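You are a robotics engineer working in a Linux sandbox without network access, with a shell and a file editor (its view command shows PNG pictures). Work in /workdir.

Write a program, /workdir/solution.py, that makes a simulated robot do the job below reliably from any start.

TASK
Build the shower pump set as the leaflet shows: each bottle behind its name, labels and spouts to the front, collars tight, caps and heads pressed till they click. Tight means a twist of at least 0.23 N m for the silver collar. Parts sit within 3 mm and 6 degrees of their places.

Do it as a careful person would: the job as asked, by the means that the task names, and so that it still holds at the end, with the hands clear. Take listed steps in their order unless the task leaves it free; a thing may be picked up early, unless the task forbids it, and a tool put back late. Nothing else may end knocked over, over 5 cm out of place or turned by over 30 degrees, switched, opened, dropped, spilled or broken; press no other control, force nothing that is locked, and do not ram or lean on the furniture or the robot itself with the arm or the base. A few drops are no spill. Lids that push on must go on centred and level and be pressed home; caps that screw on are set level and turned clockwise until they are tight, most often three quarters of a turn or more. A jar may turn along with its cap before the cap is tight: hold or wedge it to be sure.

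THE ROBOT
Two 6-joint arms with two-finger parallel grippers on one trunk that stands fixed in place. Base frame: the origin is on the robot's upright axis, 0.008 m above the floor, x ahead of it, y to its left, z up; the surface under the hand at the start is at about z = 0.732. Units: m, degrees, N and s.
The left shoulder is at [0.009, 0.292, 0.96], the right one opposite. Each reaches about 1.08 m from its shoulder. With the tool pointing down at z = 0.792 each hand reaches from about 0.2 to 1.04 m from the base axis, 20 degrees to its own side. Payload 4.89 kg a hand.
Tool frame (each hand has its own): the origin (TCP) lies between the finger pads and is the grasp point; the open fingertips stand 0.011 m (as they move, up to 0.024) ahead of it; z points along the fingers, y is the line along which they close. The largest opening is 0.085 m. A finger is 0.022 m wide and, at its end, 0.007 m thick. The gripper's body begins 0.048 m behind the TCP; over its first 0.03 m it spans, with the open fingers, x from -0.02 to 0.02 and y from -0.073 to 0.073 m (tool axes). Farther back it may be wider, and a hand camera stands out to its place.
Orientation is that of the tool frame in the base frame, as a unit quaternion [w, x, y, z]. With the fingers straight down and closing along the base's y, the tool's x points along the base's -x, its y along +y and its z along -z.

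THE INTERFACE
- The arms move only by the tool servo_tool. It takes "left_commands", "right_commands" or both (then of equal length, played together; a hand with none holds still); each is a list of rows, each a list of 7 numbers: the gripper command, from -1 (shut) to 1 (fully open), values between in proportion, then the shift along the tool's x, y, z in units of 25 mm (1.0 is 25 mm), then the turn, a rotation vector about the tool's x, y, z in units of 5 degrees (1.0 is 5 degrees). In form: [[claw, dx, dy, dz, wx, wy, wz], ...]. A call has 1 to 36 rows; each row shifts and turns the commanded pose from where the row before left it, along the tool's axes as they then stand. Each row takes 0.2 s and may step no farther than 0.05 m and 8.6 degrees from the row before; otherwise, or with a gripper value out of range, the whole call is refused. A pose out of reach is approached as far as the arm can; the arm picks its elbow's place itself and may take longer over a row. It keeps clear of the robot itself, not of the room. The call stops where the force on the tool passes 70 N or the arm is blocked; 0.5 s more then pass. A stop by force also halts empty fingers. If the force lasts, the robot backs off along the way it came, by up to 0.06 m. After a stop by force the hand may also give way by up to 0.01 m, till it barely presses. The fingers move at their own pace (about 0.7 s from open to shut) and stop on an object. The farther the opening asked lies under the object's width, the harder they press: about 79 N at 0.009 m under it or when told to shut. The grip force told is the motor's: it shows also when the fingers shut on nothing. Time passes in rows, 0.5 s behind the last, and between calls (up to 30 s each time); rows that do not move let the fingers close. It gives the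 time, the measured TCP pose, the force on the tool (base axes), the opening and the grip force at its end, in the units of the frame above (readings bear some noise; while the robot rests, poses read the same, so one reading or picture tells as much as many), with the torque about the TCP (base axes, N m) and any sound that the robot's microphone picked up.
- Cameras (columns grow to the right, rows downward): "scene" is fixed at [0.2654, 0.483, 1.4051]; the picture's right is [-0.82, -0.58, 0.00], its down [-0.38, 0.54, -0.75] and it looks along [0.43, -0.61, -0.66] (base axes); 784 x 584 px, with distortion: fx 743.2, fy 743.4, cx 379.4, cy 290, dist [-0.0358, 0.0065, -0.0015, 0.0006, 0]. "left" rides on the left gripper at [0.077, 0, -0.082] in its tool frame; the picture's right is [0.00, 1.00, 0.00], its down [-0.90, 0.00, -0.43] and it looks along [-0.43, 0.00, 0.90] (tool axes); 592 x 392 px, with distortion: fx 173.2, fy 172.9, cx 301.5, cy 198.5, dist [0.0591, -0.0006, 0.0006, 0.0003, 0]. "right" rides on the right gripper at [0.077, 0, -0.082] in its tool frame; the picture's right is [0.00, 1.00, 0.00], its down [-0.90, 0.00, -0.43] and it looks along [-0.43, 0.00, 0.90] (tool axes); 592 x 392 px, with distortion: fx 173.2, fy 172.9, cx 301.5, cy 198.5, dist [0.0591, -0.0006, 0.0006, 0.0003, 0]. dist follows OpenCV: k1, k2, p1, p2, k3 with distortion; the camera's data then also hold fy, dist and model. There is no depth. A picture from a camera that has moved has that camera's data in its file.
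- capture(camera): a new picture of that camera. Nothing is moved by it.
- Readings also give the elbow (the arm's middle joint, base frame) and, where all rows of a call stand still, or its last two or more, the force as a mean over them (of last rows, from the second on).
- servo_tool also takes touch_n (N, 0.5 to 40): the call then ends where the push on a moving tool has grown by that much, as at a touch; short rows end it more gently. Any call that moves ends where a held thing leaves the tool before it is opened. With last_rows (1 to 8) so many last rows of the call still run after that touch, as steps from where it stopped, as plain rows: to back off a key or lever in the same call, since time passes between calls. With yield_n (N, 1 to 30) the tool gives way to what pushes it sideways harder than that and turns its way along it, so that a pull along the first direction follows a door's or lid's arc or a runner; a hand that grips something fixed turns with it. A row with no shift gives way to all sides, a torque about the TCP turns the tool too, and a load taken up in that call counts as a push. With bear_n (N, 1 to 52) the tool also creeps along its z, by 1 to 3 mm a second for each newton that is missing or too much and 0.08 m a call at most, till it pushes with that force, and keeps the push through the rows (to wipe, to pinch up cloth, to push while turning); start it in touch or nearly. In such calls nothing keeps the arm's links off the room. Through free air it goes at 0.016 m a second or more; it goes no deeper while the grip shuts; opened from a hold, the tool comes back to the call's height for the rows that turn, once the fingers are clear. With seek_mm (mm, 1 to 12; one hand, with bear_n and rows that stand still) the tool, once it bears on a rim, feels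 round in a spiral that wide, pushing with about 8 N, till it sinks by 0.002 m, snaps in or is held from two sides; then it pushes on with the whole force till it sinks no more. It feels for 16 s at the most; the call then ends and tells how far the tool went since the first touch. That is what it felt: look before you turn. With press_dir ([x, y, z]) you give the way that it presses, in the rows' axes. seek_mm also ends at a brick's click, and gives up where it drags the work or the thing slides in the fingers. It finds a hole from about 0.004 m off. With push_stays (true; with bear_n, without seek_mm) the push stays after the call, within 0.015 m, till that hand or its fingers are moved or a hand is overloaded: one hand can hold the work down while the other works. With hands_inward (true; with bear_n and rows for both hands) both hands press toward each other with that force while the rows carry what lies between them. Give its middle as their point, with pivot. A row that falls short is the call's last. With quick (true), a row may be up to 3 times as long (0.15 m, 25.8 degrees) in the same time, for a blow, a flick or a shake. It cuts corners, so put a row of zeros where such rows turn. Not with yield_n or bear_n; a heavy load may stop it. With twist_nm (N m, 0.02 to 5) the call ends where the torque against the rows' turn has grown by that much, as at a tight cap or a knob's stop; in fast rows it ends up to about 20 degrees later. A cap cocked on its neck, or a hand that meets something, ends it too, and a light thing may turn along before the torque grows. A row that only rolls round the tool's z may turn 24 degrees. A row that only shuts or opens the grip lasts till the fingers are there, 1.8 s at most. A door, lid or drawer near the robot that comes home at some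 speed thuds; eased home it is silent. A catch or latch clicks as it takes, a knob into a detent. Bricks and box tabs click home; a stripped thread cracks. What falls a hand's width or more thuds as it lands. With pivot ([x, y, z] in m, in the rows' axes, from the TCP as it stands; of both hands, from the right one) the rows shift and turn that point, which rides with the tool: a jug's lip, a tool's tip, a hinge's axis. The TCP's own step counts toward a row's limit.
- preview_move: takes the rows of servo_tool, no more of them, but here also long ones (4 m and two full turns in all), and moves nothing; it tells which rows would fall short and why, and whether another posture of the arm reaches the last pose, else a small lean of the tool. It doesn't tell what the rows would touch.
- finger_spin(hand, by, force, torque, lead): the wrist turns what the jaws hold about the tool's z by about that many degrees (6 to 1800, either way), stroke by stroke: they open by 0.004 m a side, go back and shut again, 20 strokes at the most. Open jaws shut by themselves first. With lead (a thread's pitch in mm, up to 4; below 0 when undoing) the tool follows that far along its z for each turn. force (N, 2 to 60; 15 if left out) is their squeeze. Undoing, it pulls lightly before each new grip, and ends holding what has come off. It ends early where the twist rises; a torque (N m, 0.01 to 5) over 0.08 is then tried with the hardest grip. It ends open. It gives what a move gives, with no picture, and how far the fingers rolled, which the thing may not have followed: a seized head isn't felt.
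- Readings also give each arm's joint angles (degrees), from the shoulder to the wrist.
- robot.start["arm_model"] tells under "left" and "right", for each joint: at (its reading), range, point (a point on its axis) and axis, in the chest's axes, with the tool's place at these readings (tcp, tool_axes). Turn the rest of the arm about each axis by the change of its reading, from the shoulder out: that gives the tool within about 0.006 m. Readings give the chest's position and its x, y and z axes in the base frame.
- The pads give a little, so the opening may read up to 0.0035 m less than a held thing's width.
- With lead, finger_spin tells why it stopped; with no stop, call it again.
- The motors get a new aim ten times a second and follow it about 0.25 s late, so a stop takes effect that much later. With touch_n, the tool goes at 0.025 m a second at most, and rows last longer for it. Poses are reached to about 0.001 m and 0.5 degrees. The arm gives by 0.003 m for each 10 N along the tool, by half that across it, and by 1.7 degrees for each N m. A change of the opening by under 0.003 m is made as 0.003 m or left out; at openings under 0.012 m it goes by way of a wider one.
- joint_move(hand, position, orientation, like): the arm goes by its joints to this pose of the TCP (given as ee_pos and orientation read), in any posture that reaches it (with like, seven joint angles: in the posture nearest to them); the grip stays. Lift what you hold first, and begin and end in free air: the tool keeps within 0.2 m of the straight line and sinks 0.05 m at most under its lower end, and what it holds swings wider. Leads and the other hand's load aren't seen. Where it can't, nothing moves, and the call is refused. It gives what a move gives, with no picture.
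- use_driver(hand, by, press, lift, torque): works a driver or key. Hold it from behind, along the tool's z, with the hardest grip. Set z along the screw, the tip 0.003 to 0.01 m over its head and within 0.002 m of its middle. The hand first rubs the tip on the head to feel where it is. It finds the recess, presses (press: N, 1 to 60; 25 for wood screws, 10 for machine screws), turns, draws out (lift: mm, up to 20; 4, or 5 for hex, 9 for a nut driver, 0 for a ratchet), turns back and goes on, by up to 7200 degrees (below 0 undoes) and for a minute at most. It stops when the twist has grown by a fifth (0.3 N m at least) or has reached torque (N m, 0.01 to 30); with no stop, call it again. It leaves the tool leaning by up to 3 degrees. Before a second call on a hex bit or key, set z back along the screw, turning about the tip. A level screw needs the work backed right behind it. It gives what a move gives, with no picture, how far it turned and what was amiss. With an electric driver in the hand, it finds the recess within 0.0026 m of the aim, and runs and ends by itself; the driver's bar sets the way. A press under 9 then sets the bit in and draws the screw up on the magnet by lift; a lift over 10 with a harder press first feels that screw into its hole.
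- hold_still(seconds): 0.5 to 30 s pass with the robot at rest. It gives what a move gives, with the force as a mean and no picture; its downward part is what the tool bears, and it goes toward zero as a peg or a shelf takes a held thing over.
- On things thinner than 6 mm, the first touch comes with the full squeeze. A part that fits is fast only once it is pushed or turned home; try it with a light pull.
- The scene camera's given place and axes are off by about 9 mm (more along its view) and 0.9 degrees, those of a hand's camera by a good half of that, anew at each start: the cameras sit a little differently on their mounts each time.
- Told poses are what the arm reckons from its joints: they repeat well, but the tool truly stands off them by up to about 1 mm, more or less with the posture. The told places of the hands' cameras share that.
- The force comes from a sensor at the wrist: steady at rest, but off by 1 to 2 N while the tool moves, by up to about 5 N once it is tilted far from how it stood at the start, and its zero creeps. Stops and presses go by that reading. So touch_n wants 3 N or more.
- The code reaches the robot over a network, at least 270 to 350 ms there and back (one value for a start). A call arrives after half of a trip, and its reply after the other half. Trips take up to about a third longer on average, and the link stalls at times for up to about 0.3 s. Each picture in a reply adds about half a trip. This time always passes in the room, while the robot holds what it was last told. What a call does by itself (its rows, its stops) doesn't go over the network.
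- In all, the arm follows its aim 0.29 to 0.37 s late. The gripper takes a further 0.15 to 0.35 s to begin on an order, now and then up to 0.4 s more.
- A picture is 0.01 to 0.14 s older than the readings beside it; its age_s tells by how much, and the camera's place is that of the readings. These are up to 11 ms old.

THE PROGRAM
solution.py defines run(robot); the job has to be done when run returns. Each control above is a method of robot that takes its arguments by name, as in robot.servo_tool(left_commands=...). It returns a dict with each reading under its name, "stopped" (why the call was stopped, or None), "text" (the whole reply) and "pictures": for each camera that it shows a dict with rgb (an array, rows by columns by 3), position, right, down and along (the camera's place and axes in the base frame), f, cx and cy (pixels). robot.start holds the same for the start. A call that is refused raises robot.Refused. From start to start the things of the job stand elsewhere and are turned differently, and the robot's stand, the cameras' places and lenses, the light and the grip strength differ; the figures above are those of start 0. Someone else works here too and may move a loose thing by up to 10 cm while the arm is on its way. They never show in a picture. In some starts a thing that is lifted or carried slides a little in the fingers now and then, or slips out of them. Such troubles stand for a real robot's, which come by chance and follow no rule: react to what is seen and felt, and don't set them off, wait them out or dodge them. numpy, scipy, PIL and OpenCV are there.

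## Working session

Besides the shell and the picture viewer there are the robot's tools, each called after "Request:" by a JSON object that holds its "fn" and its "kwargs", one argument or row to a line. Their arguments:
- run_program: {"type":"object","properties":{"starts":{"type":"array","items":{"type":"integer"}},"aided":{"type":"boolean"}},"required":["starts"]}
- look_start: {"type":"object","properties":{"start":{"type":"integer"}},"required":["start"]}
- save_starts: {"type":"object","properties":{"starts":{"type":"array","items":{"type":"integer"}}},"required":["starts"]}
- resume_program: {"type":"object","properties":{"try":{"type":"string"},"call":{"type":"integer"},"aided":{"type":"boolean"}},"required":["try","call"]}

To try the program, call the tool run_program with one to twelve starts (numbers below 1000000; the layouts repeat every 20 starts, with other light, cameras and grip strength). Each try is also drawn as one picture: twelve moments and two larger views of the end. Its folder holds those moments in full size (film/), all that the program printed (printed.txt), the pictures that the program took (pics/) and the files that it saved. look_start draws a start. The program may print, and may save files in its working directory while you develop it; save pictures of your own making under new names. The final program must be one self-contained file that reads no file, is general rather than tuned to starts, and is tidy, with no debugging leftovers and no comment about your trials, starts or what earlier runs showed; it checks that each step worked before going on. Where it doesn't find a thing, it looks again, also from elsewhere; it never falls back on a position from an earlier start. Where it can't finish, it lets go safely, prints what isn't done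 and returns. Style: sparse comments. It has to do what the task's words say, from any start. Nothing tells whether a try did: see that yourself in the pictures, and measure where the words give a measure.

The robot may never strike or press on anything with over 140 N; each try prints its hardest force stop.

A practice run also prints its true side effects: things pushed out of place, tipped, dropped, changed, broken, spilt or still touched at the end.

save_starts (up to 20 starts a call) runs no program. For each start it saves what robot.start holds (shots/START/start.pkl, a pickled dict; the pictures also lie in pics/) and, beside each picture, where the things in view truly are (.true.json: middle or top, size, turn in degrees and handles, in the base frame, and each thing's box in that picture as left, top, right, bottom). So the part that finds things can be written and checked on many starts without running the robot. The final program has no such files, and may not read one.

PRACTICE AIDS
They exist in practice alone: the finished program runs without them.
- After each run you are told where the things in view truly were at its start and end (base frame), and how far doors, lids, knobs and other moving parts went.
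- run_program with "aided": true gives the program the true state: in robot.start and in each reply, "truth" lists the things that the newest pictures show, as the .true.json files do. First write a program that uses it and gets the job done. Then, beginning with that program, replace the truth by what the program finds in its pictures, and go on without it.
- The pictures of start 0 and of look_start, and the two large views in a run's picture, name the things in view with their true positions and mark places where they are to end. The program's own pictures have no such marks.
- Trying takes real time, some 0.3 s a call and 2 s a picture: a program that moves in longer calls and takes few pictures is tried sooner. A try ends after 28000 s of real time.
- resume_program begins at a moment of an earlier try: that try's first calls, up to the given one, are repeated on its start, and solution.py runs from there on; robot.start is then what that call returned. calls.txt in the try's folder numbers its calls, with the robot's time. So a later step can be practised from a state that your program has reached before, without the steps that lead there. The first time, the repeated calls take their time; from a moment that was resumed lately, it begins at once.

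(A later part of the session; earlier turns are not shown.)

Request:
{"fn": "run_program", "kwargs": {
  "starts": [44,45,46,49,50,51,54,52,53,55,56,57]
}}

```text
start 44: the program ran to its end; ended at 1187 s after 504 calls; force stops 0; side effects: none; picture: runs/022_start44/film.png
truly, at the start (base frame, m): pump stand middle [0.746, -0.074, 0.807], turned -89.0 degrees; black drip tray middle [0.545, -0.105, 0.744], turned -33.0 degrees; drip grate middle [0.493, -0.279, 0.748], turned 19.0 degrees; shampoo refill bottle middle [0.813, 0.315, 0.801], turned -70.0 degrees; white pump middle [0.811, -0.271, 0.831], turned -94.0 degrees; conditioner refill bottle middle [0.825, 0.109, 0.801], turned -107.0 degrees; white pump middle [0.807, -0.319, 0.831], turned -94.0 degrees; body wash refill bottle middle [0.806, 0.233, 0.801], turned -114.0 degrees; white pump middle [0.803, -0.366, 0.831], turned -94.0 degrees; bamboo top plate middle [0.543, 0.231, 0.741], turned -92.0 degrees; silver collar middle [0.752, 0.103, 0.744], turned -111.0 degrees; black pump head middle [0.694, -0.25, 0.746], turned 111.0 degrees; silver collar middle [0.608, 0.039, 0.744], turned -120.0 degrees; black pump head middle [0.667, -0.299, 0.746], turned -94.0 degrees; silver collar middle [0.655, 0.107, 0.744], turned 82.0 degrees; black pump head middle [0.634, -0.367, 0.746], turned 152.0 degrees
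truly, at the end (base frame, m): pump stand middle [0.485, -0.145, 0.807], turned -89.0 degrees; black drip tray middle [0.447, -0.146, 0.759], turned 91.0 degrees; drip grate middle [0.448, -0.146, 0.767], turned -89.0 degrees; shampoo refill bottle middle [0.519, -0.078, 0.816], turned -89.0 degrees; white pump middle [0.519, -0.078, 0.844], turned -179.0 degrees; conditioner refill bottle middle [0.521, -0.144, 0.816], turned -90.0 degrees; white pump middle [0.521, -0.144, 0.844], turned -166.0 degrees; body wash refill bottle middle [0.522, -0.211, 0.816], turned -89.0 degrees; white pump middle [0.522, -0.211, 0.844], turned 148.0 degrees; bamboo top plate middle [0.521, -0.144, 0.862], turned -88.0 degrees; silver collar middle [0.522, -0.211, 0.88], turned -76.0 degrees; black pump head middle [0.503, -0.211, 0.923], turned -89.0 degrees; silver collar middle [0.519, -0.078, 0.88], turned 64.0 degrees; black pump head middle [0.503, -0.145, 0.923], turned -88.0 degrees; silver collar middle [0.521, -0.144, 0.88], turned 118.0 degrees; black pump head middle [0.5, -0.078, 0.923], turned -89.0 degrees
@80 ('tray', 0) Trying again: the tray does not go into its seat.

start 45: the program ran to its end; ended at 1063 s after 436 calls; force stops 0; side effects: none; picture: runs/022_start45/film.png
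truly, at the start (base frame, m): pump stand middle [0.743, -0.001, 0.8], turned -85.0 degrees; black drip tray middle [0.537, 0.039, 0.743], turned 35.0 degrees; drip grate middle [0.863, -0.009, 0.746], turned 105.0 degrees; shampoo refill bottle middle [0.825, 0.261, 0.795], turned -82.0 degrees; white pump middle [0.858, -0.218, 0.822], turned -101.0 degrees; conditioner refill bottle middle [0.841, 0.171, 0.795], turned -60.0 degrees; white pump middle [0.849, -0.261, 0.822], turned -101.0 degrees; body wash refill bottle middle [0.74, 0.294, 0.795], turned -100.0 degrees; white pump middle [0.841, -0.304, 0.822], turned -101.0 degrees; bamboo top plate middle [0.511, 0.261, 0.739], turned 74.0 degrees; silver collar middle [0.753, 0.208, 0.742], turned 136.0 degrees; black pump head middle [0.642, -0.187, 0.744], turned -85.0 degrees; silver collar middle [0.671, 0.189, 0.742], turned -114.0 degrees; black pump head middle [0.725, -0.207, 0.744], turned -31.0 degrees; silver collar middle [0.656, 0.317, 0.742], turned -75.0 degrees; black pump head middle [0.743, -0.309, 0.744], turned -65.0 degrees
truly, at the end (base frame, m): pump stand middle [0.696, 0.005, 0.8], turned -85.0 degrees; black drip tray middle [0.662, 0.003, 0.756], turned 95.0 degrees; drip grate middle [0.662, 0.002, 0.764], turned -85.0 degrees; shampoo refill bottle middle [0.724, 0.068, 0.808], turned -87.0 degrees; white pump middle [0.734, -0.052, 0.834], turned -51.0 degrees; conditioner refill bottle middle [0.729, 0.009, 0.808], turned -85.0 degrees; white pump middle [0.724, 0.068, 0.834], turned 180.0 degrees; body wash refill bottle middle [0.734, -0.052, 0.808], turned -85.0 degrees; white pump middle [0.729, 0.009, 0.834], turned 154.0 degrees; bamboo top plate middle [0.73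, 0.008, 0.85], turned -85.0 degrees; silver collar middle [0.724, 0.068, 0.867], turned 44.0 degrees; black pump head middle [0.707, 0.067, 0.906], turned -85.0 degrees; silver collar middle [0.729, 0.009, 0.867], turned 97.0 degrees; black pump head middle [0.712, 0.007, 0.906], turned -84.0 degrees; silver collar middle [0.734, -0.052, 0.867], turned -122.0 degrees; black pump head middle [0.717, -0.053, 0.906], turned -85.0 degrees

start 46: the program ran to its end; ended at 1096 s after 424 calls; force stops 0; side effects: none; picture: runs/022_start46/film.png
truly, at the start (base frame, m): pump stand middle [0.796, -0.121, 0.82], turned 179.0 degrees; black drip tray middle [0.591, -0.103, 0.759], turned 101.0 degrees; drip grate middle [0.59, -0.319, 0.762], turned -63.0 degrees; shampoo refill bottle middle [0.886, 0.315, 0.814], turned -56.0 degrees; white pump middle [0.802, -0.298, 0.843], turned -98.0 degrees; conditioner refill bottle middle [0.906, 0.076, 0.814], turned -111.0 degrees; white pump middle [0.796, -0.345, 0.843], turned -98.0 degrees; body wash refill bottle middle [0.914, 0.19, 0.814], turned -79.0 degrees; white pump middle [0.789, -0.391, 0.843], turned -98.0 degrees; bamboo top plate middle [0.616, 0.222, 0.755], turned -106.0 degrees; silver collar middle [0.817, 0.001, 0.758], turned 155.0 degrees; black pump head middle [0.733, -0.226, 0.76], turned -97.0 degrees; silver collar middle [0.722, 0.186, 0.758], turned -107.0 degrees; black pump head middle [0.708, -0.289, 0.76], turned -94.0 degrees; silver collar middle [0.784, 0.157, 0.758], turned 154.0 degrees; black pump head middle [0.704, -0.345, 0.76], turned -94.0 degrees
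truly, at the end (base frame, m): pump stand middle [0.621, -0.055, 0.82], turned 179.0 degrees; black drip tray middle [0.622, -0.017, 0.773], turned -1.0 degrees; drip grate middle [0.622, -0.018, 0.781], turned -2.0 degrees; shampoo refill bottle middle [0.685, -0.091, 0.829], turned 179.0 degrees; white pump middle [0.685, -0.091, 0.856], turned 89.0 degrees; conditioner refill bottle middle [0.619, -0.089, 0.829], turned 179.0 degrees; white pump middle [0.62, -0.089, 0.856], turned 58.0 degrees; body wash refill bottle middle [0.556, -0.088, 0.829], turned 179.0 degrees; white pump middle [0.557, -0.088, 0.856], turned 89.0 degrees; bamboo top plate middle [0.621, -0.089, 0.873], turned 179.0 degrees; silver collar middle [0.685, -0.091, 0.891], turned -18.0 degrees; black pump head middle [0.686, -0.073, 0.933], turned 178.0 degrees; silver collar middle [0.619, -0.089, 0.891], turned 77.0 degrees; black pump head middle [0.62, -0.071, 0.933], turned 178.0 degrees; silver collar middle [0.556, -0.088, 0.891], turned -24.0 degrees; black pump head middle [0.557, -0.07, 0.933], turned 178.0 degrees

start 49: the program ran to its end; ended at 1197 s after 515 calls; force stops 0; side effects: none; picture: runs/022_start49/film.png
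truly, at the start (base frame, m): pump stand middle [0.697, -0.039, 0.807], turned -137.0 degrees; black drip tray middle [0.497, -0.081, 0.752], turned -79.0 degrees; drip grate middle [0.419, -0.268, 0.755], turned -35.0 degrees; shampoo refill bottle middle [0.679, 0.336, 0.802], turned -178.0 degrees; white pump middle [0.769, -0.249, 0.828], turned -66.0 degrees; conditioner refill bottle middle [0.777, 0.152, 0.802], turned -69.0 degrees; white pump middle [0.786, -0.288, 0.828], turned -66.0 degrees; body wash refill bottle middle [0.695, 0.248, 0.802], turned -90.0 degrees; white pump middle [0.803, -0.326, 0.828], turned -66.0 degrees; bamboo top plate middle [0.433, 0.191, 0.748], turned -151.0 degrees; silver collar middle [0.522, 0.066, 0.751], turned -75.0 degrees; black pump head middle [0.582, -0.226, 0.753], turned -117.0 degrees; silver collar middle [0.677, 0.123, 0.751], turned -71.0 degrees; black pump head middle [0.669, -0.286, 0.753], turned -91.0 degrees; silver collar middle [0.631, 0.215, 0.751], turned -110.0 degrees; black pump head middle [0.676, -0.349, 0.753], turned -135.0 degrees
truly, at the end (base frame, m): pump stand middle [0.576, -0.04, 0.807], turned -153.0 degrees; black drip tray middle [0.561, -0.011, 0.765], turned 27.0 degrees; drip grate middle [0.561, -0.011, 0.772], turned 27.0 degrees; shampoo refill bottle middle [0.642, -0.042, 0.815], turned -153.0 degrees; white pump middle [0.769, -0.249, 0.828], turned -66.0 degrees; conditioner refill bottle middle [0.439, -0.269, 0.802], turned -73.0 degrees; white pump middle [0.786, -0.288, 0.828], turned -66.0 degrees; body wash refill bottle middle [0.695, 0.248, 0.802], turned -90.0 degrees; white pump middle [0.803, -0.326, 0.828], turned -66.0 degrees; bamboo top plate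 middle [0.433, 0.191, 0.748], turned -151.0 degrees; silver collar middle [0.522, 0.066, 0.751], turned -75.0 degrees; black pump head middle [0.582, -0.226, 0.753], turned -117.0 degrees; silver collar middle [0.677, 0.123, 0.751], turned -71.0 degrees; black pump head middle [0.669, -0.286, 0.753], turned -91.0 degrees; silver collar middle [0.631, 0.215, 0.751], turned -110.0 degrees; black pump head middle [0.676, -0.349, 0.753], turned -135.0 degrees
@83 ('tray', 0) Trying again: the tray does not go into its seat.
@147 ('tray', 0) Trying again: the tray does not go into its seat.
Trying again: the part slipped out.
@190 ('grate', 0) Trying again: the part slipped out.
@246 ('bottle', 1) Trying again: the part slipped out.
@281 ('bottle', 1) Trying again: the part slipped out.
@342 ('bottle', 1) Trying again: the bottle was not found.
Trying again: the bottle was not found.
Trying again: the bottle was not found.
Trying again: the bottle was not found.
Trying again: the bottle was not found.
Trying again: the bottle was not found.
Stopped: the bottle was not found. Not fitted: bottle 2, bottle 3, plate 1, cap 1, cap 2, pump 1, pump 2, pump 3, collar 1, collar 2, collar 3, head 1, head 2, head 3

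start 50: the program ran to its end; ended at 888 s after 352 calls; force stops 0; side effects: none; picture: runs/022_start50/film.png
truly, at the start (base frame, m): pump stand middle [0.837, -0.095, 0.816], turned -74.0 degrees; black drip tray middle [0.566, -0.099, 0.758], turned 154.0 degrees; drip grate middle [0.642, -0.281, 0.761], turned 81.0 degrees; shampoo refill bottle middle [0.88, 0.29, 0.81], turned -107.0 degrees; white pump middle [0.847, -0.311, 0.838], turned -87.0 degrees; conditioner refill bottle middle [0.855, 0.107, 0.81], turned -98.0 degrees; white pump middle [0.85, -0.355, 0.838], turned -87.0 degrees; body wash refill bottle middle [0.82, 0.19, 0.81], turned -108.0 degrees; white pump middle [0.853, -0.399, 0.838], turned -87.0 degrees; bamboo top plate middle [0.575, 0.118, 0.754], turned -21.0 degrees; silver collar middle [0.699, 0.001, 0.757], turned 67.0 degrees; black pump head middle [0.751, -0.268, 0.759], turned -92.0 degrees; silver collar middle [0.748, 0.13, 0.757], turned -87.0 degrees; black pump head middle [0.76, -0.318, 0.759], turned -89.0 degrees; silver collar middle [0.778, 0.255, 0.757], turned -80.0 degrees; black pump head middle [0.744, -0.392, 0.759], turned -73.0 degrees
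truly, at the end (base frame, m): pump stand middle [0.56, -0.114, 0.816], turned -74.0 degrees; black drip tray middle [0.526, -0.124, 0.771], turned 107.0 degrees; drip grate middle [0.526, -0.124, 0.779], turned 107.0 degrees; shampoo refill bottle middle [0.498, 0.328, 0.81], turned 46.0 degrees; white pump middle [0.847, -0.311, 0.838], turned -87.0 degrees; conditioner refill bottle middle [0.855, 0.107, 0.81], turned -98.0 degrees; white pump middle [0.85, -0.355, 0.838], turned -87.0 degrees; body wash refill bottle middle [0.82, 0.19, 0.81], turned -108.0 degrees; white pump middle [0.853, -0.399, 0.838], turned -87.0 degrees; bamboo top plate middle [0.575, 0.118, 0.754], turned -21.0 degrees; silver collar middle [0.699, 0.001, 0.757], turned 67.0 degrees; black pump head middle [0.751, -0.268, 0.759], turned -92.0 degrees; silver collar middle [0.748, 0.13, 0.757], turned -87.0 degrees; black pump head middle [0.76, -0.318, 0.759], turned -89.0 degrees; silver collar middle [0.778, 0.255, 0.757], turned -80.0 degrees; black pump head middle [0.744, -0.392, 0.759], turned -73.0 degrees
@73 ('tray', 0) Trying again: the tray does not go into its seat.
@135 ('bottle', 0) Trying again: the part slipped out.
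@181 ('bottle', 0) Trying again: a pose was out of reach.
@196 ('bottle', 0) Trying again: a pose was out of reach.
@211 ('bottle', 0) Trying again: a pose was out of reach.
Trying again: the part slipped out.
@232 ('bottle', 0) Trying again: the part slipped out.
@319 ('bottle', 0) Trying again: the bottle was not found.
Trying again: the bottle was not found.
Stopped: the bottle was not found. Not fitted: bottle 1, bottle 2, bottle 3, plate 1, cap 1, cap 2, pump 1, pump 2, pump 3, collar 1, collar 2, collar 3, head 1, head 2, head 3

start 51: the program ran to its end; ended at 1014 s after 419 calls; force stops 0; side effects: none; picture: runs/022_start51/film.png
truly, at the start (base frame, m): pump stand middle [0.666, 0.028, 0.813], turned -87.0 degrees; black drip tray middle [0.793, 0.013, 0.754], turned -97.0 degrees; drip grate middle [0.47, -0.286, 0.758], turned 51.0 degrees; shampoo refill bottle middle [0.794, 0.416, 0.808], turned -58.0 degrees; white pump middle [0.729, -0.177, 0.836], turned -72.0 degrees; conditioner refill bottle middle [0.762, 0.248, 0.808], turned -61.0 degrees; white pump middle [0.743, -0.22, 0.836], turned -72.0 degrees; body wash refill bottle middle [0.683, 0.345, 0.808], turned -34.0 degrees; white pump middle [0.756, -0.263, 0.836], turned -72.0 degrees; bamboo top plate middle [0.405, 0.303, 0.751], turned 50.0 degrees; silver collar middle [0.665, 0.245, 0.754], turned -94.0 degrees; black pump head middle [0.492, -0.072, 0.756], turned -103.0 degrees; silver collar middle [0.549, 0.243, 0.754], turned -65.0 degrees; black pump head middle [0.623, -0.186, 0.756], turned -68.0 degrees; silver collar middle [0.58, 0.322, 0.754], turned -99.0 degrees; black pump head middle [0.528, -0.128, 0.756], turned -67.0 degrees
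truly, at the end (base frame, m): pump stand middle [0.666, 0.028, 0.813], turned -87.0 degrees; black drip tray middle [0.63, 0.026, 0.768], turned -86.0 degrees; drip grate middle [0.63, 0.025, 0.776], turned 93.0 degrees; shampoo refill bottle middle [0.695, 0.091, 0.822], turned -86.0 degrees; white pump middle [0.695, 0.092, 0.848], turned -170.0 degrees; conditioner refill bottle middle [0.699, 0.03, 0.822], turned -87.0 degrees; white pump middle [0.7, 0.031, 0.848], turned 173.0 degrees; body wash refill bottle middle [0.703, -0.033, 0.822], turned -87.0 degrees; white pump middle [0.703, -0.033, 0.848], turned -176.0 degrees; bamboo top plate middle [0.699, 0.03, 0.865], turned 94.0 degrees; silver collar middle [0.695, 0.091, 0.882], turned -164.0 degrees; black pump head middle [0.678, 0.091, 0.923], turned -87.0 degrees; silver collar middle [0.699, 0.03, 0.882], turned -138.0 degrees; black pump head middle [0.685, -0.034, 0.922], turned -87.0 degrees; silver collar middle [0.703, -0.033, 0.882], turned 109.0 degrees; black pump head middle [0.682, 0.033, 0.923], turned -99.0 degrees

start 54: the program ran to its end; ended at 1166 s after 458 calls; force stops 0; side effects: none; picture: runs/022_start54/film.png
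truly, at the start (base frame, m): pump stand middle [0.872, -0.098, 0.81], turned 63.0 degrees; black drip tray middle [0.603, -0.185, 0.755], turned 86.0 degrees; drip grate middle [0.6, -0.387, 0.758], turned 77.0 degrees; shampoo refill bottle middle [0.968, 0.242, 0.805], turned 109.0 degrees; white pump middle [0.844, -0.326, 0.831], turned -78.0 degrees; conditioner refill bottle middle [0.844, 0.088, 0.805], turned -85.0 degrees; white pump middle [0.852, -0.367, 0.831], turned -78.0 degrees; body wash refill bottle middle [0.842, 0.201, 0.805], turned -137.0 degrees; white pump middle [0.861, -0.409, 0.831], turned -78.0 degrees; bamboo top plate middle [0.658, 0.035, 0.752], turned -77.0 degrees; silver collar middle [0.781, 0.084, 0.755], turned -83.0 degrees; black pump head middle [0.686, -0.123, 0.756], turned -118.0 degrees; silver collar middle [0.714, 0.186, 0.755], turned -102.0 degrees; black pump head middle [0.682, -0.243, 0.756], turned -69.0 degrees; silver collar middle [0.773, 0.232, 0.755], turned -119.0 degrees; black pump head middle [0.712, -0.331, 0.756], turned -61.0 degrees
truly, at the end (base frame, m): pump stand middle [0.531, -0.235, 0.81], turned 63.0 degrees; black drip tray middle [0.561, -0.25, 0.768], turned 62.0 degrees; drip grate middle [0.561, -0.25, 0.775], turned -118.0 degrees; shampoo refill bottle middle [0.475, -0.271, 0.818], turned 63.0 degrees; white pump middle [0.476, -0.271, 0.843], turned -12.0 degrees; conditioner refill bottle middle [0.502, -0.219, 0.818], turned 63.0 degrees; white pump middle [0.502, -0.219, 0.843], turned -27.0 degrees; body wash refill bottle middle [0.529, -0.167, 0.818], turned 63.0 degrees; white pump middle [0.529, -0.168, 0.843], turned -21.0 degrees; bamboo top plate middle [0.503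, -0.219, 0.859], turned 62.0 degrees; silver collar middle [0.475, -0.271, 0.875], turned 22.0 degrees; black pump head middle [0.517, -0.226, 0.912], turned 63.0 degrees; silver collar middle [0.502, -0.219, 0.875], turned 121.0 degrees; black pump head middle [0.49, -0.278, 0.912], turned 63.0 degrees; silver collar middle [0.529, -0.167, 0.875], turned -38.0 degrees; black pump head middle [0.544, -0.175, 0.912], turned 63.0 degrees

start 52: the program ran to its end; ended at 1325 s after 531 calls; force stops 0; side effects: none; picture: runs/022_start52/film.png
truly, at the start (base frame, m): pump stand middle [0.766, -0.197, 0.802], turned 75.0 degrees; black drip tray middle [0.554, -0.218, 0.745], turned 53.0 degrees; drip grate middle [0.422, -0.416, 0.748], turned 41.0 degrees; shampoo refill bottle middle [0.85, 0.079, 0.796], turned -102.0 degrees; white pump middle [0.762, -0.417, 0.823], turned -111.0 degrees; conditioner refill bottle middle [0.743, -0.015, 0.796], turned -119.0 degrees; white pump middle [0.746, -0.457, 0.823], turned -111.0 degrees; body wash refill bottle middle [0.779, 0.076, 0.796], turned -104.0 degrees; white pump middle [0.73, -0.498, 0.823], turned -111.0 degrees; bamboo top plate middle [0.513, 0.166, 0.742], turned -109.0 degrees; silver collar middle [0.665, -0.048, 0.745], turned -62.0 degrees; black pump head middle [0.565, -0.344, 0.747], turned -82.0 degrees; silver collar middle [0.657, 0.028, 0.745], turned -98.0 degrees; black pump head middle [0.645, -0.387, 0.747], turned -93.0 degrees; silver collar middle [0.65, 0.132, 0.745], turned 14.0 degrees; black pump head middle [0.615, -0.474, 0.747], turned -81.0 degrees
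truly, at the end (base frame, m): pump stand middle [0.517, -0.159, 0.802], turned 75.0 degrees; black drip tray middle [0.551, -0.168, 0.759], turned -105.0 degrees; drip grate middle [0.55, -0.168, 0.766], turned -105.0 degrees; shampoo refill bottle middle [0.47, -0.209, 0.81], turned 75.0 degrees; white pump middle [0.47, -0.209, 0.835], turned -47.0 degrees; conditioner refill bottle middle [0.485, -0.151, 0.81], turned 75.0 degrees; white pump middle [0.485, -0.151, 0.835], turned -45.0 degrees; body wash refill bottle middle [0.501, -0.094, 0.81], turned 75.0 degrees; white pump middle [0.5, -0.094, 0.835], turned -17.0 degrees; bamboo top plate middle [0.485, -0.151, 0.851], turned 75.0 degrees; silver collar middle [0.47, -0.209, 0.868], turned 167.0 degrees; black pump head middle [0.486, -0.214, 0.906], turned 75.0 degrees; silver collar middle [0.485, -0.151, 0.868], turned 174.0 degrees; black pump head middle [0.501, -0.156, 0.906], turned 75.0 degrees; silver collar middle [0.501, -0.094, 0.868], turned -62.0 degrees; black pump head middle [0.517, -0.098, 0.906], turned 75.0 degrees
@175 ('cap', 1) Trying again: the cap was not gripped.
@177 ('cap', 1) Trying again: the cap has moved.

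start 53: the program ran to its end; ended at 1493 s after 575 calls; force stops 0; side effects: none; picture: runs/022_start53/film.png
truly, at the start (base frame, m): pump stand middle [0.746, -0.137, 0.8], turned -84.0 degrees; black drip tray middle [0.909, -0.163, 0.745], turned 90.0 degrees; drip grate middle [0.568, -0.389, 0.748], turned -169.0 degrees; shampoo refill bottle middle [0.864, 0.2, 0.795], turned -109.0 degrees; white pump middle [0.886, -0.34, 0.822], turned -103.0 degrees; conditioner refill bottle middle [0.773, 0.058, 0.795], turned -86.0 degrees; white pump middle [0.877, -0.381, 0.822], turned -103.0 degrees; body wash refill bottle middle [0.885, 0.004, 0.795], turned -78.0 degrees; white pump middle [0.867, -0.422, 0.822], turned -103.0 degrees; bamboo top plate middle [0.521, -0.04, 0.742], turned 72.0 degrees; silver collar middle [0.709, 0.046, 0.744], turned 30.0 degrees; black pump head middle [0.687, -0.301, 0.746], turned -125.0 degrees; silver collar middle [0.622, 0.051, 0.744], turned -81.0 degrees; black pump head middle [0.717, -0.368, 0.746], turned 94.0 degrees; silver collar middle [0.589, 0.115, 0.744], turned -62.0 degrees; black pump head middle [0.765, -0.314, 0.746], turned -82.0 degrees
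truly, at the end (base frame, m): pump stand middle [0.455, 0.214, 0.8], turned -99.0 degrees; black drip tray middle [0.422, 0.219, 0.758], turned 81.0 degrees; drip grate middle [0.422, 0.219, 0.765], turned -99.0 degrees; shampoo refill bottle middle [0.496, 0.266, 0.808], turned -99.0 degrees; white pump middle [0.886, -0.34, 0.822], turned -103.0 degrees; conditioner refill bottle middle [0.487, 0.209, 0.808], turned -98.0 degrees; white pump middle [0.877, -0.381, 0.822], turned -103.0 degrees; body wash refill bottle middle [0.478, 0.151, 0.808], turned -99.0 degrees; white pump middle [0.867, -0.422, 0.822], turned -103.0 degrees; bamboo top plate middle [0.487, 0.209, 0.849], turned -99.0 degrees; silver collar middle [0.709, 0.046, 0.744], turned 30.0 degrees; black pump head middle [0.687, -0.301, 0.746], turned -125.0 degrees; silver collar middle [0.622, 0.051, 0.744], turned -81.0 degrees; black pump head middle [0.717, -0.368, 0.746], turned 94.0 degrees; silver collar middle [0.589, 0.115, 0.744], turned -62.0 degrees; black pump head middle [0.765, -0.314, 0.746], turned -82.0 degrees
@39 ('grate', 0) Trying again: the grate has moved.
@198 ('cap', 0) Trying again: the cap was not found.
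Trying again: the cap was not found.
Trying again: the cap was not found.
Trying again: the cap was not found.
Trying again: the cap was not found.
Trying again: the cap was not found.
Trying again: the cap was not found.
Trying again: the cap was not found.
Stopped: the cap was not found. Not fitted: cap 1, cap 2, pump 1, pump 2, pump 3, collar 1, collar 2, collar 3, head 1, head 2, head 3

start 55: the program ran to its end; ended at 1221 s after 486 calls; force stops 0; side effects: none; picture: runs/022_start55/film.png
truly, at the start (base frame, m): pump stand middle [0.795, -0.164, 0.81], turned 79.0 degrees; black drip tray middle [0.549, -0.075, 0.748], turned 163.0 degrees; drip grate middle [0.499, -0.246, 0.752], turned 35.0 degrees; shampoo refill bottle middle [0.828, 0.204, 0.804], turned 77.0 degrees; white pump middle [0.783, -0.356, 0.834], turned -92.0 degrees; conditioner refill bottle middle [0.846, 0.022, 0.804], turned -121.0 degrees; white pump middle [0.782, -0.403, 0.834], turned -92.0 degrees; body wash refill bottle middle [0.825, 0.106, 0.804], turned -66.0 degrees; white pump middle [0.78, -0.45, 0.834], turned -92.0 degrees; bamboo top plate middle [0.461, 0.122, 0.745], turned -139.0 degrees; silver collar middle [0.724, 0.042, 0.748], turned 175.0 degrees; black pump head middle [0.636, -0.2, 0.75], turned -44.0 degrees; silver collar middle [0.622, 0.044, 0.748], turned -98.0 degrees; black pump head middle [0.685, -0.342, 0.75], turned -74.0 degrees; silver collar middle [0.624, 0.112, 0.748], turned -95.0 degrees; black pump head middle [0.533, -0.426, 0.75], turned -61.0 degrees
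truly, at the end (base frame, m): pump stand middle [0.514, -0.16, 0.81], turned 79.0 degrees; black drip tray middle [0.552, -0.169, 0.763], turned -101.0 degrees; drip grate middle [0.551, -0.168, 0.771], turned 78.0 degrees; shampoo refill bottle middle [0.466, -0.218, 0.819], turned 79.0 degrees; white pump middle [0.466, -0.217, 0.846], turned -10.0 degrees; conditioner refill bottle middle [0.48, -0.154, 0.819], turned 77.0 degrees; white pump middle [0.48, -0.153, 0.846], turned -21.0 degrees; body wash refill bottle middle [0.493, -0.09, 0.819], turned 79.0 degrees; white pump middle [0.493, -0.09, 0.846], turned -24.0 degrees; bamboo top plate middle [0.48, -0.153, 0.864], turned 79.0 degrees; silver collar middle [0.493, -0.09, 0.882], turned 4.0 degrees; black pump head middle [0.484, -0.221, 0.924], turned 79.0 degrees; silver collar middle [0.466, -0.218, 0.882], turned 71.0 degrees; black pump head middle [0.511, -0.094, 0.924], turned 78.0 degrees; silver collar middle [0.48, -0.154, 0.882], turned 119.0 degrees; black pump head middle [0.498, -0.157, 0.924], turned 79.0 degrees

start 56: the program ran to its end; ended at 1072 s after 424 calls; force stops 0; side effects: none; picture: runs/022_start56/film.png
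truly, at the start (base frame, m): pump stand middle [0.771, -0.193, 0.811], turned -78.0 degrees; black drip tray middle [0.517, -0.101, 0.75], turned 35.0 degrees; drip grate middle [0.429, -0.434, 0.754], turned 108.0 degrees; shampoo refill bottle middle [0.806, 0.156, 0.805], turned -87.0 degrees; white pump middle [0.813, -0.402, 0.834], turned -100.0 degrees; conditioner refill bottle middle [0.848, -0.009, 0.805], turned -71.0 degrees; white pump middle [0.805, -0.447, 0.834], turned -100.0 degrees; body wash refill bottle middle [0.82, 0.067, 0.805], turned 174.0 degrees; white pump middle [0.797, -0.493, 0.834], turned -100.0 degrees; bamboo top plate middle [0.553, 0.118, 0.747], turned -66.0 degrees; silver collar middle [0.761, 0.002, 0.75], turned -85.0 degrees; black pump head middle [0.595, -0.219, 0.752], turned -86.0 degrees; silver collar middle [0.677, 0.004, 0.75], turned -60.0 degrees; black pump head middle [0.519, -0.308, 0.752], turned -86.0 degrees; silver collar middle [0.701, 0.099, 0.75], turned -79.0 degrees; black pump head middle [0.664, -0.387, 0.752], turned 145.0 degrees
truly, at the end (base frame, m): pump stand middle [0.441, -0.039, 0.811], turned -78.0 degrees; black drip tray middle [0.405, -0.047, 0.765], turned 102.0 degrees; drip grate middle [0.405, -0.046, 0.772], turned -78.0 degrees; shampoo refill bottle middle [0.462, 0.03, 0.819], turned -78.0 degrees; white pump middle [0.462, 0.03, 0.846], turned -147.0 degrees; conditioner refill bottle middle [0.474, -0.032, 0.819], turned -79.0 degrees; white pump middle [0.474, -0.033, 0.846], turned 161.0 degrees; body wash refill bottle middle [0.488, -0.094, 0.819], turned -79.0 degrees; white pump middle [0.488, -0.094, 0.846], turned 163.0 degrees; bamboo top plate middle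 [0.474, -0.032, 0.863], turned -78.0 degrees; silver collar middle [0.488, -0.094, 0.88], turned -106.0 degrees; black pump head middle [0.444, 0.026, 0.921], turned -78.0 degrees; silver collar middle [0.474, -0.032, 0.88], turned -88.0 degrees; black pump head middle [0.457, -0.036, 0.921], turned -78.0 degrees; silver collar middle [0.462, 0.03, 0.88], turned 170.0 degrees; black pump head middle [0.47, -0.097, 0.921], turned -78.0 degrees
@238 ('collar', 0) Trying again: the collar has moved.

start 57: the program ran to its end; ended at 768 s after 321 calls; force stops 0; side effects: none; picture: runs/022_start57/film.png
truly, at the start (base frame, m): pump stand middle [0.724, -0.068, 0.811], turned -100.0 degrees; black drip tray middle [0.452, -0.178, 0.755], turned -105.0 degrees; drip grate middle [0.584, -0.12, 0.758], turned -87.0 degrees; shampoo refill bottle middle [0.74, 0.327, 0.806], turned 110.0 degrees; white pump middle [0.758, -0.261, 0.833], turned -96.0 degrees; conditioner refill bottle middle [0.789, 0.131, 0.806], turned -118.0 degrees; white pump middle [0.753, -0.304, 0.833], turned -96.0 degrees; body wash refill bottle middle [0.71, 0.182, 0.806], turned -84.0 degrees; white pump middle [0.749, -0.347, 0.833], turned -96.0 degrees; bamboo top plate middle [0.483, 0.113, 0.751], turned -110.0 degrees; silver collar middle [0.592, 0.024, 0.754], turned -86.0 degrees; black pump head middle [0.647, -0.24, 0.756], turned -87.0 degrees; silver collar middle [0.582, 0.184, 0.754], turned -81.0 degrees; black pump head middle [0.589, -0.313, 0.756], turned -107.0 degrees; silver collar middle [0.662, 0.239, 0.754], turned -84.0 degrees; black pump head middle [0.66, -0.376, 0.756], turned 131.0 degrees
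truly, at the end (base frame, m): pump stand middle [0.696, -0.025, 0.811], turned -116.0 degrees; black drip tray middle [0.664, -0.01, 0.768], turned -116.0 degrees; drip grate middle [0.663, -0.009, 0.775], turned 64.0 degrees; shampoo refill bottle middle [0.703, 0.036, 0.801], turned -26.0 degrees; white pump middle [0.758, -0.261, 0.833], turned -96.0 degrees; conditioner refill bottle middle [0.789, 0.131, 0.806], turned -118.0 degrees; white pump middle [0.753, -0.304, 0.833], turned -96.0 degrees; body wash refill bottle middle [0.71, 0.182, 0.806], turned -84.0 degrees; white pump middle [0.749, -0.347, 0.833], turned -96.0 degrees; bamboo top plate middle [0.483, 0.113, 0.751], turned -110.0 degrees; silver collar middle [0.592, 0.024, 0.754], turned -86.0 degrees; black pump head middle [0.647, -0.24, 0.756], turned -87.0 degrees; silver collar middle [0.582, 0.184, 0.754], turned -81.0 degrees; black pump head middle [0.589, -0.313, 0.756], turned -107.0 degrees; silver collar middle [0.662, 0.239, 0.754], turned -84.0 degrees; black pump head middle [0.66, -0.376, 0.756], turned 131.0 degrees
@97 ('bottle', 0) Trying again: the label is not at the front.
@148 ('bottle', 0) Trying again: the bottle has moved.
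@157 ('bottle', 0) Trying again: the part slipped out.
@215 ('bottle', 0) Trying again: the bottle was not found.
Trying again: the bottle was not found.
Trying again: the bottle was not found.
Trying again: the bottle was not found.
Trying again: the bottle was not found.
Stopped: the bottle was not found. Not fitted: bottle 1, bottle 2, bottle 3, plate 1, cap 1, cap 2, pump 1, pump 2, pump 3, collar 1, collar 2, collar 3, head 1, head 2, head 3
```

```bash
cd /workdir; grep -H "left the tool" runs/022_start*/log.txt | cut -c14-16,24-140; cat dev/lg.sh; dev/lg.sh 022_start49 19 40 | cut -c1-150
```

```text
t49t:   #148 t265 l travel n35 g36 -> 497.7 -79.4 790.8 y101.1 F 0.1 -0.3 0.1 T 0.0 gap 35.5/0 stopped in row 35 (left h
t49t:   #190 t380 l travel n36 g8 -> 524.8 -165.3 920.9 y-93.5 F 0.5 0.1 -0.2 T 0.01 gap 7.9/0 stopped in row 13 (left h
t49t:   #246 t526 l travel n21 g17 -> 774.2 145.1 926.5 y20.1 F 0.1 -0.5 0.3 T 0.0 gap 17.5/0 stopped in row 6 (left han
t49t:   #281 t628 r travel n36 g39 -> 809.1 54.4 907.8 y-64.0 F -1.2 0.8 1.2 T -0.06 gap 39.1/0 stopped in row 6 (right 
t50t:   #135 t284 l travel n22 g18 -> 881.2 288.9 1001.8 y-18.2 F 0.5 0.3 0.2 T -0.01 gap 18.7/0 stopped in row 5 (left 
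t50t:   #212 t510 r travel n36 g42 -> 484.5 278.0 919.6 y161.6 F -0.6 -0.5 -0.8 T 0.01 gap 41.9/0 stopped in row 20 (rig
t50t:   #232 t574 l travel n34 g42 -> 563.2 342.7 919.1 y80.3 F 0.5 0.1 0.7 T 0.03 gap 41.9/0 stopped in row 16 (left ha
t57t:   #157 t379 l travel n36 g0 -> 444.7 -179.7 861.0 y-114.6 F 0.1 0.3 -0.6 T 0.0 gap 0.0/68 stopped in row 5 (left h
#!/bin/bash
# lg.sh RUN FROM TO : log lines between two call numbers
awk -v a=$2 -v b=$3 '{ if (match($0,/[#@][0-9]+/)) n=substr($0,RSTART+1,RLENGTH-1)+0; if (n>=a && n<=b && NF) print }' /workdir/runs/$1/log.txt | grep -v "${4:-sightings}" | sed 's/stopped in row \([0-9]*\) ([a-z]* hand): the /STOP\1 /; s/force on the tool changed.*/touch/; s/touch_n=5 //; s/^ *//' | cut -c1-150
#19 t59 r park n18 g85 -> 381.4 -620.3 1079.2 y0.3 F 0.9 0.2 -0.2 T -0.01 gap 85.2/0  
#20 t67 l travel n32 g49 -> 496.9 -80.0 914.3 y101.4 F -0.1 0.4 0.7 T -0.01 gap 49.2/0  
fit0 @21 track tray 0.62 d -0.1 -0.1 0.0 r 0.0 0.0 0.2
#22 t72 l go n20 g49 -> 497.1 -80.3 800.4 y101.4 F -0.6 -0.1 0.3 T -0.02 gap 49.2/0  
#23 t74 l feel n6 g49 -> 497.1 -79.9 772.8 y102.0 F -0.2 -0.1 0.2 T 0.01 gap 49.2/0  
fit1 @24 track tray 0.62 d 0.2 0.5 0.0 r 0.0 0.0 0.1
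#25 t77 l grip n1 g36 -> 497.1 -79.9 773.0 y101.9 F 0.1 0.1 0.5 T 0.01 gap 39.6/22  
insert @25 left tray 497.2 -80.2 743.5 y102 t0 [-0.0 -33.8 13.1 y180 t0]
#26 t84 l travel n31 g36 -> 674.8 -14.7 826.4 y42.9 F -0.2 -0.3 0.1 T 0.0 gap 39.1/22  
fit2 @27 track stand 0.79 d 0.6 -0.9 0.0 r 0.0 0.0 -0.1
fit3 @27 held_at tray 0.56 d 0.4 0.6 -0.2 r -0.0 -1.5 0.2
fit4 @27 held_at tray 0.56 d 0.5 0.5 -0.1 r -0.0 -1.9 0.2
fit5 @27 sight stand 0.87 d 0.1 0.4 0.5 r -0.4 0.1 0.1
#28 t86 l go n2 g36 -> 676.3 -14.2 818.8 y42.1 F -0.2 -0.1 0.5 T 0.01 gap 39.1/22  
#29 t88 l feel n4 g36 -> 675.5 -14.3 801.4 y42.6 F -0.1 -0.7 -0.6 T 0.01 gap 39.1/22  
fit6 @30 held_at tray 0.61 d -0.5 0.3 -0.1 r -0.1 -0.3 0.1
fit7 @30 held_at tray 0.60 d -0.8 -0.2 2.4 r -0.1 -2.7 -0.3
fit8 @30 sight stand 0.78 d -0.0 0.1 0.7 r -0.3 -0.0 0.0
#31 t89 l align n1 g36 -> 676.0 -13.5 800.1 y42.6 F -0.5 -0.3 -0.4 T -0.01 gap 39.1/22  
#32 t91 l align n1 g36 -> 676.9 -14.6 799.3 y42.6 F -0.2 -0.5 -0.7 T 0.0 gap 39.1/23  
#33 t92 l align n1 g36 -> 676.6 -14.3 798.1 y42.6 F -0.6 -0.1 -0.9 T -0.01 gap 39.1/22  
#34 t94 l feel n6 g36 -> 677.0 -14.5 794.6 y42.6 F -0.6 -0.2 0.8 T 0.04 gap 39.1/22 STOP4 touch
#35 t95 l go n2 g36 -> 676.1 -14.3 802.3 y42.6 F -0.4 0.1 -0.2 T 0.0 gap 39.1/22  
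fit9 @36 held_at tray 0.61 d 0.1 0.2 -0.2 r -0.1 -1.3 0.0
fit10 @36 held_at tray 0.61 d -0.0 0.2 -0.3 r -0.1 -1.5 0.0
fit11 @36 sight stand 0.79 d -0.0 0.2 0.8 r -0.3 -0.0 -0.0
#37 t97 l go n2 g36 -> 676.0 -14.3 802.0 y42.6 F -0.7 0.2 -0.2 T 0.0 gap 39.1/22  
#38 t98 l align n1 g36 -> 675.8 -14.1 800.9 y42.1 F -0.3 -0.4 -0.3 T 0.02 gap 39.1/22  
#39 t99 l align n1 g36 -> 676.6 -14.8 799.7 y42.1 F 0.1 -0.3 -0.7 T 0.01 gap 39.1/22  
#40 t100 l align n1 g36 -> 675.1 -14.7 799.5 y42.1 F -0.2 -0.4 -0.7 T 0.0 gap 39.1/21  
```

```bash
cd /workdir && cat dev/dbg.py; for s in 44 50; do dev/lg.sh 022_start$s 25 36 "align\|track\|sight" | cut -c1-120; done; python dev/dbg.py 022_start49 1:110 4:110 7:110
```

```text
# python dev/dbg.py RUN fit-ids...   (before/after overlays)
from load import *
class Run:
    def __init__(s,name): s.d=pickle.load(open(f'/workdir/runs/{name}/dbg.pkl','rb')); s.fits=s.d['fits']; s.V={}
    def view(s,n):
        if n not in s.V:
            m=next(v for v in s.d['views'] if v['n']==n); v=View.__new__(View)
            v.rgb=cv2.imdecode(m['png'],1); v.mount=m['mount']; v.tool=Pose(*m['tool']); v.gap=m['gap']; v.told=Pose(*m['told']); v.focal,v.centre,v.dist=m['focal'],m['centre'],m['dist']; v.hand=m['hand']; v.n=n; s.V[n]=v
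        return s.V[n]
    def case(s,i):
        f=s.fits[i]; T=lambda L:[Thing(k,Pose(p,R),c) for k,p,R,c in L]
        return T(f['group']),[s.view(n) for n in f['n']],T(f['others']),f['slack'],f['frame'] and Pose(*f['frame'])
    def show(s,i,r=None,size=420):
        g,V,o,_,fr=s.case(i); place(g,Pose(*s.fits[i]['pose'])); v=V[-1]
        if r is None: r=42 if g[0].kind in('cap','collar','head') else 70 if g[0].kind in('pump','bottle') else 210
        return overlay(v,g,size//(2*r),(g[0].to_world(g[0].shape.middle*(g[0].kind!='pump')),r),o+g)
if __name__=='__main__':
    R=Run(sys.argv[1]); I=[a.split(':') for a in sys.argv[2:]]
    mont([R.show(*map(int,i)) for i in I],min(4,len(I)),'/workdir/pics/m.png',labels=[f"{i[0]} {R.fits[int(i[0])]['who']} {R.fits[int(i[0])]['shown']:.2f}" for i in I])
#25 t78 l grip n1 g41 -> 545.7 -105.0 764.9 y-33.7 F -0.4 0.5 0.6 T 0.01 gap 44.8/18  
insert @25 left tray 545.1 -104.6 735.0 y146 t0 [0.0 -38.3 14.9 y-0 t0]
#26 t86 l travel n36 g41 -> 706.9 -74.1 832.7 y91.6 F -0.1 0.6 -0.3 T 0.01 gap 44.8/18  
#27 t88 l travel n2 g41 -> 707.2 -74.2 822.9 y91.6 F -0.5 0.3 -0.3 T 0.01 gap 44.8/18  
fit7 @28 held_at tray 0.66 d 0.5 0.3 -0.5 r -0.0 -1.9 0.1
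fit8 @28 held_at tray 0.68 d 0.6 0.3 -2.0 r -0.0 -1.0 0.1
#29 t90 l go n2 g41 -> 707.9 -74.0 814.5 y91.5 F -0.1 0.1 -0.2 T 0.02 gap 44.8/18  
#30 t92 l feel n4 g41 -> 707.4 -74.3 795.9 y91.5 F -0.6 0.0 -0.5 T 0.01 gap 44.8/18  
fit10 @31 held_at tray 0.65 d 0.0 0.1 -0.0 r -0.0 0.2 0.2
fit11 @31 held_at tray 0.64 d 0.1 0.1 -0.4 r -0.0 0.5 0.3
#35 t98 l feel n7 g41 -> 708.3 -73.9 788.4 y91.2 F -0.3 0.3 0.8 T 0.02 gap 44.8/18 STOP5 touch
#36 t99 l go n2 g41 -> 707.9 -73.6 796.3 y91.1 F -0.1 0.2 -0.9 T -0.01 gap 44.8/18  
#26 t80 r grip n1 g38 -> 567.0 -100.0 779.5 y153.9 F 0.5 0.2 0.7 T -0.01 gap 41.6/19  
insert @26 right tray 565.9 -99.5 749.2 y154 t0 [0.0 -35.5 13.8 y180 t0]
#27 t86 r travel n28 g38 -> 803.1 -105.8 834.3 y106.3 F 0.5 -0.1 -0.1 T 0.02 gap 41.2/19  
fit3 @28 held_at tray 0.61 d 1.1 0.7 0.2 r 0.1 0.7 -0.4
fit4 @28 held_at tray 0.64 d -0.0 -0.1 -4.5 r 0.0 -0.6 -0.1
#29 t88 r go n2 g38 -> 804.3 -106.6 826.3 y106.3 F -0.2 0.0 -0.3 T 0.0 gap 41.2/20  
#30 t90 r feel n4 g38 -> 804.3 -106.2 809.1 y106.7 F 0.0 0.0 -0.3 T -0.02 gap 41.2/19  
fit6 @31 held_at tray 0.56 d -0.1 0.6 0.0 r 0.1 0.0 0.1
fit7 @31 held_at tray 0.60 d -1.2 -0.3 -5.4 r 0.0 -0.9 0.4
#32 t92 r feel n8 g38 -> 804.6 -106.2 802.9 y106.7 F 0.4 -0.1 0.5 T 0.01 gap 41.2/19 STOP6 touch
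#33 t94 r go n2 g38 -> 803.6 -106.2 808.1 y106.7 F 0.2 0.3 -0.7 T -0.01 gap 41.2/19  
fit9 @34 held_at tray 0.55 d -0.2 -0.2 0.3 r 0.0 0.6 0.0
fit10 @34 held_at tray 0.56 d -0.2 -0.1 1.3 r 0.0 -0.2 0.1
#36 t97 r feel n8 g38 -> 804.3 -107.0 802.6 y106.7 F -0.4 -0.2 1.3 T -0.01 gap 41.2/20 STOP5 touch
```

View /workdir/pics/m.png

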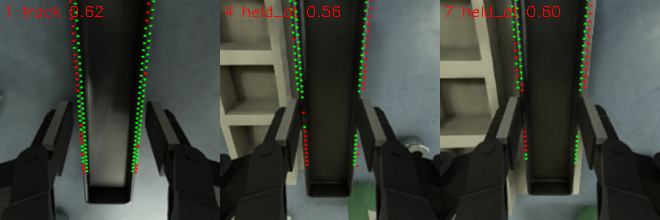

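```bash
cd /workdir && X="align\|sight\|landings\|park"; dev/lg.sh 022_start49 186 192 "$X" | cut -c1-130; echo ...; dev/lg.sh 022_start49 243 292 "$X" | cut -c1-130; grep -h "grip n1" runs/022_start44/log.txt | awk '{print $1,$6,$20}' | grep -v "/0$" | tr '\n' ';' | cut -c1-700
```

```text
#186 t372 l go n16 g23 -> 418.4 -267.5 809.7 y-125.5 F 1.0 -0.5 0.4 T 0.0 gap 22.3/0  
#187 t374 l feel n7 g23 -> 419.4 -269.0 776.7 y-125.5 F 0.1 -0.2 0.3 T 0.01 gap 22.3/0  
fit80 @188 track grate 0.67 d 0.2 -0.0 0.0 r 0.0 0.0 -0.0
#189 t377 l grip n1 g8 -> 419.4 -269.0 776.6 y-125.5 F 0.3 -0.4 0.3 T 0.02 gap 13.2/45  
insert @189 left grate 419.7 -268.5 743.5 y144 t0 [0.0 -33.8 16.9 y-0 t0]
#190 t380 l travel n36 g8 -> 524.8 -165.3 920.9 y-93.5 F 0.5 0.1 -0.2 T 0.01 gap 7.9/0 STOP13 held thing left the tool; the comma 
TROUBLE ('grate', 0) the part slipped out
locate @190 grate 524.8 -165.0 887.8 y176 t1
#192 t394 r travel n27 g60 -> 524.5 -164.4 983.4 y-79.7 F 0.5 -0.8 0.7 T 0.0 gap 60.4/0  
...
#243 t521 l feel n8 g32 -> 778.1 153.4 866.7 y22.8 F 0.1 -0.3 0.6 T 0.01 gap 33.1/0  
fit116 @244 track bottle 0.44 d 0.1 -0.7 0.0 r 0.0 0.0 -1.0
#245 t524 l grip n1 g17 -> 778.1 153.5 866.2 y22.8 F -0.4 -0.6 0.9 T 0.02 gap 22.3/38  
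insert @245 left bottle 777.7 153.3 743.5 y22 t0 [0.0 31.9 13.1 y90 t0]
#246 t526 l travel n21 g17 -> 774.2 145.1 926.5 y20.1 F 0.1 -0.5 0.3 T 0.0 gap 17.5/0 STOP6 held thing left the tool; the comman 
TROUBLE ('bottle', 1) the part slipped out
locate @246 bottle 773.7 145.7 803.8 y19 t0
#247 t532 l travel n21 g60 -> 773.8 144.5 983.6 y-80.0 F -0.2 -0.2 0.7 T -0.03 gap 60.0/0  
#249 t536 l travel n17 g60 -> 773.7 145.7 983.7 y-0.2 F 0.7 -0.5 0.5 T 0.01 gap 60.0/0  
#251 t542 l travel n17 g60 -> 773.5 145.6 983.8 y80.0 F 0.1 -0.4 0.8 T -0.01 gap 60.0/0  
#253 t550 l travel n28 g60 -> 801.5 69.5 922.7 y-79.9 F -0.1 0.1 0.4 T 0.01 gap 60.0/0  
#255 t555 l travel n17 g60 -> 801.5 69.5 923.8 y-0.3 F 0.1 -0.2 0.4 T 0.01 gap 60.0/0  
#257 t560 l travel n17 g60 -> 801.8 69.4 923.8 y80.2 F 0.2 -0.2 1.0 T -0.01 gap 60.0/0  
LOCATE bottle 0.62 tilt 90 at [776. 121. 766.] views [254, 256, 258]
== install @258 bottle 1
right @258 bottle 775.6 121.0 765.7 y26 t90
relocate @258 stand 698.1 -39.2 744.3 y-137 t0
pick @258 left stand 698.1 -39.2 744.3 y-137 t0 [2.8 5.2 49.0 y180 t170]
#259 t574 l travel n36 g17 -> 699.3 -45.4 913.7 y-137.0 F 0.3 -0.8 0.8 T -0.02 gap 16.8/0  
fit121 @260 track stand 0.70 d 0.3 -0.2 0.0 r -0.0 -0.0 0.1
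#261 t578 l go n11 g17 -> 699.0 -44.6 827.3 y-137.0 F 0.3 -0.4 1.2 T -0.01 gap 16.8/0  
#262 t580 l feel n7 g17 -> 699.0 -44.8 793.4 y-137.0 F 0.2 -0.1 1.0 T 0.02 gap 16.8/0  
fit122 @263 track stand 0.61 d 0.3 -0.3 -0.0 r 0.0 -0.0 -0.1
#264 t582 l grip n1 g0 -> 699.0 -44.8 793.4 y-137.0 F 0.6 -0.2 1.1 T -0.02 gap 6.7/78  
set_down @264 left [575.0 -40.0 743.5 y-152 t0]
#265 t588 l travel n20 g0 -> 576.0 -46.0 813.4 y-152.2 F -0.2 -0.2 -9.5 T 0.01 gap 6.7/78  
fit123 @266 held_at stand 0.60 d 0.6 -1.2 -1.1 r 0.0 -0.1 0.3
fit124 @266 held_at stand 0.59 d 0.5 -1.1 -0.9 r 0.1 -0.3 0.3
#267 t590 l go n2 g0 -> 575.7 -45.8 807.5 y-152.1 F 0.5 -0.4 -9.8 T 0.02 gap 6.7/78  
#268 t592 l feel n2 g0 -> 576.2 -47.1 802.1 y-152.1 F 0.1 -0.1 -9.7 T 0.0 gap 6.7/78  
#269 t594 l feel n7 g0 -> 575.8 -46.0 793.5 y-152.6 F 0.3 -0.3 -8.1 T 0.0 gap 6.7/78 STOP7 touch
release @269 left
#270 t596 l grip n1 g15 -> 575.9 -46.0 793.6 y-152.5 F 0.4 -0.6 0.4 T 0.01 gap 15.1/0  
#271 t597 l go n3 g15 -> 576.1 -46.4 827.1 y-152.5 F 0.2 -0.3 0.3 T -0.02 gap 15.1/0  
fit125 @272 track stand 0.66 d -0.7 0.5 0.0 r -0.0 0.0 -0.4
right @272 bottle 775.6 121.0 765.7 y26 t90
pick @272 right bottle 775.6 121.0 765.7 y26 t90 [0.0 15.0 74.2 y90 t125]
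#274 t615 r travel n36 g56 -> 754.2 -29.6 934.8 y-56.7 F -1.1 0.1 1.4 T -0.07 gap 56.4/0  
#275 t617 r travel n8 g56 -> 807.6 54.9 914.2 y-63.3 F -1.5 0.0 1.3 T -0.12 gap 56.4/0  
fit126 @276 track bottle 0.61 d 0.3 0.2 0.0 r 0.0 0.0 -0.3
#277 t621 r go n11 g56 -> 807.5 54.7 830.7 y-64.2 F -1.5 0.8 2.2 T -0.08 gap 56.4/0  
#278 t624 r feel n11 g56 -> 808.8 54.4 780.5 y-64.0 F -1.0 1.1 1.8 T -0.06 gap 56.4/0  
fit127 @279 track bottle 0.66 d 1.7 -0.6 -0.0 r -0.0 -0.0 0.0
#280 t626 r grip n1 g39 -> 808.9 54.4 780.9 y-63.8 F -1.1 1.1 1.5 T -0.06 gap 45.1/45  
set_down @280 right [440.0 -270.0 743.5 y26 t0]
#281 t628 r travel n36 g39 -> 809.1 54.4 907.8 y-64.0 F -1.2 0.8 1.2 T -0.06 gap 39.1/0 STOP6 held thing left the tool; the comma 
TROUBLE ('bottle', 1) the part slipped out
locate @281 bottle 777.6 119.6 892.4 y26 t90
#283 t641 l travel n22 g60 -> 802.7 67.7 984.3 y-79.8 F 0.3 -0.3 1.2 T 0.03 gap 60.0/0  
#285 t646 l travel n18 g60 -> 802.4 67.7 983.2 y-0.0 F -0.2 -0.7 0.7 T 0.01 gap 60.0/0  
#287 t652 l travel n17 g60 -> 802.4 67.7 983.2 y79.7 F 0.0 -0.5 0.8 T 0.0 gap 60.0/0  
#289 t660 l travel n28 g60 -> 800.1 59.1 922.9 y-80.0 F 0.6 -0.3 0.9 T -0.01 gap 60.0/0  
#291 t665 l travel n17 g60 -> 799.1 59.1 923.0 y-0.0 F -0.1 -0.7 1.3 T 0.0 gap 60.0/0  
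#25 g41 ;#87 g52 ;#94 g41 ;#103 g52 ;#111 g9 ;#118 g22 ;#126 g0 ;#132 g16 ;#140 g20 ;#150 g33 ;#158 g20 ;#167 g33 ;#175 g20 ;#183 g33 ;#191 g43 ;#198 g57 ;#206 g11 ;#222 g28 ;#225 g0 ;#244 g11 ;#259 g28 ;#262 g0 ;#276 g11 ;#284 g23 ;#292 g11 ;#302 g23 ;#310 g11 ;#320 g23 ;#330 g28 ;#339 g24 ;#342 g41 ;#344 g24 ;#347 g41 ;#349 g24 ;#353 g41 ;#355 g24 ;#363 g41 ;#371 g28 ;#380 g24 ;#383 g41 ;#385 g24 ;#388 g41 ;#390 g24 ;#393 g41 ;#395 g24 ;#405 g41 ;#413 g28 ;#420 g24 ;#423 g41 ;#425 g24 ;#428 g41 ;#430 g24 ;#433 g41 ;#435 g24 ;#442 g41 ;#452 g14 ;#461 g31 ;#469 g14 ;#481 g31 ;#489 g14 ;#501 g31 ;
```

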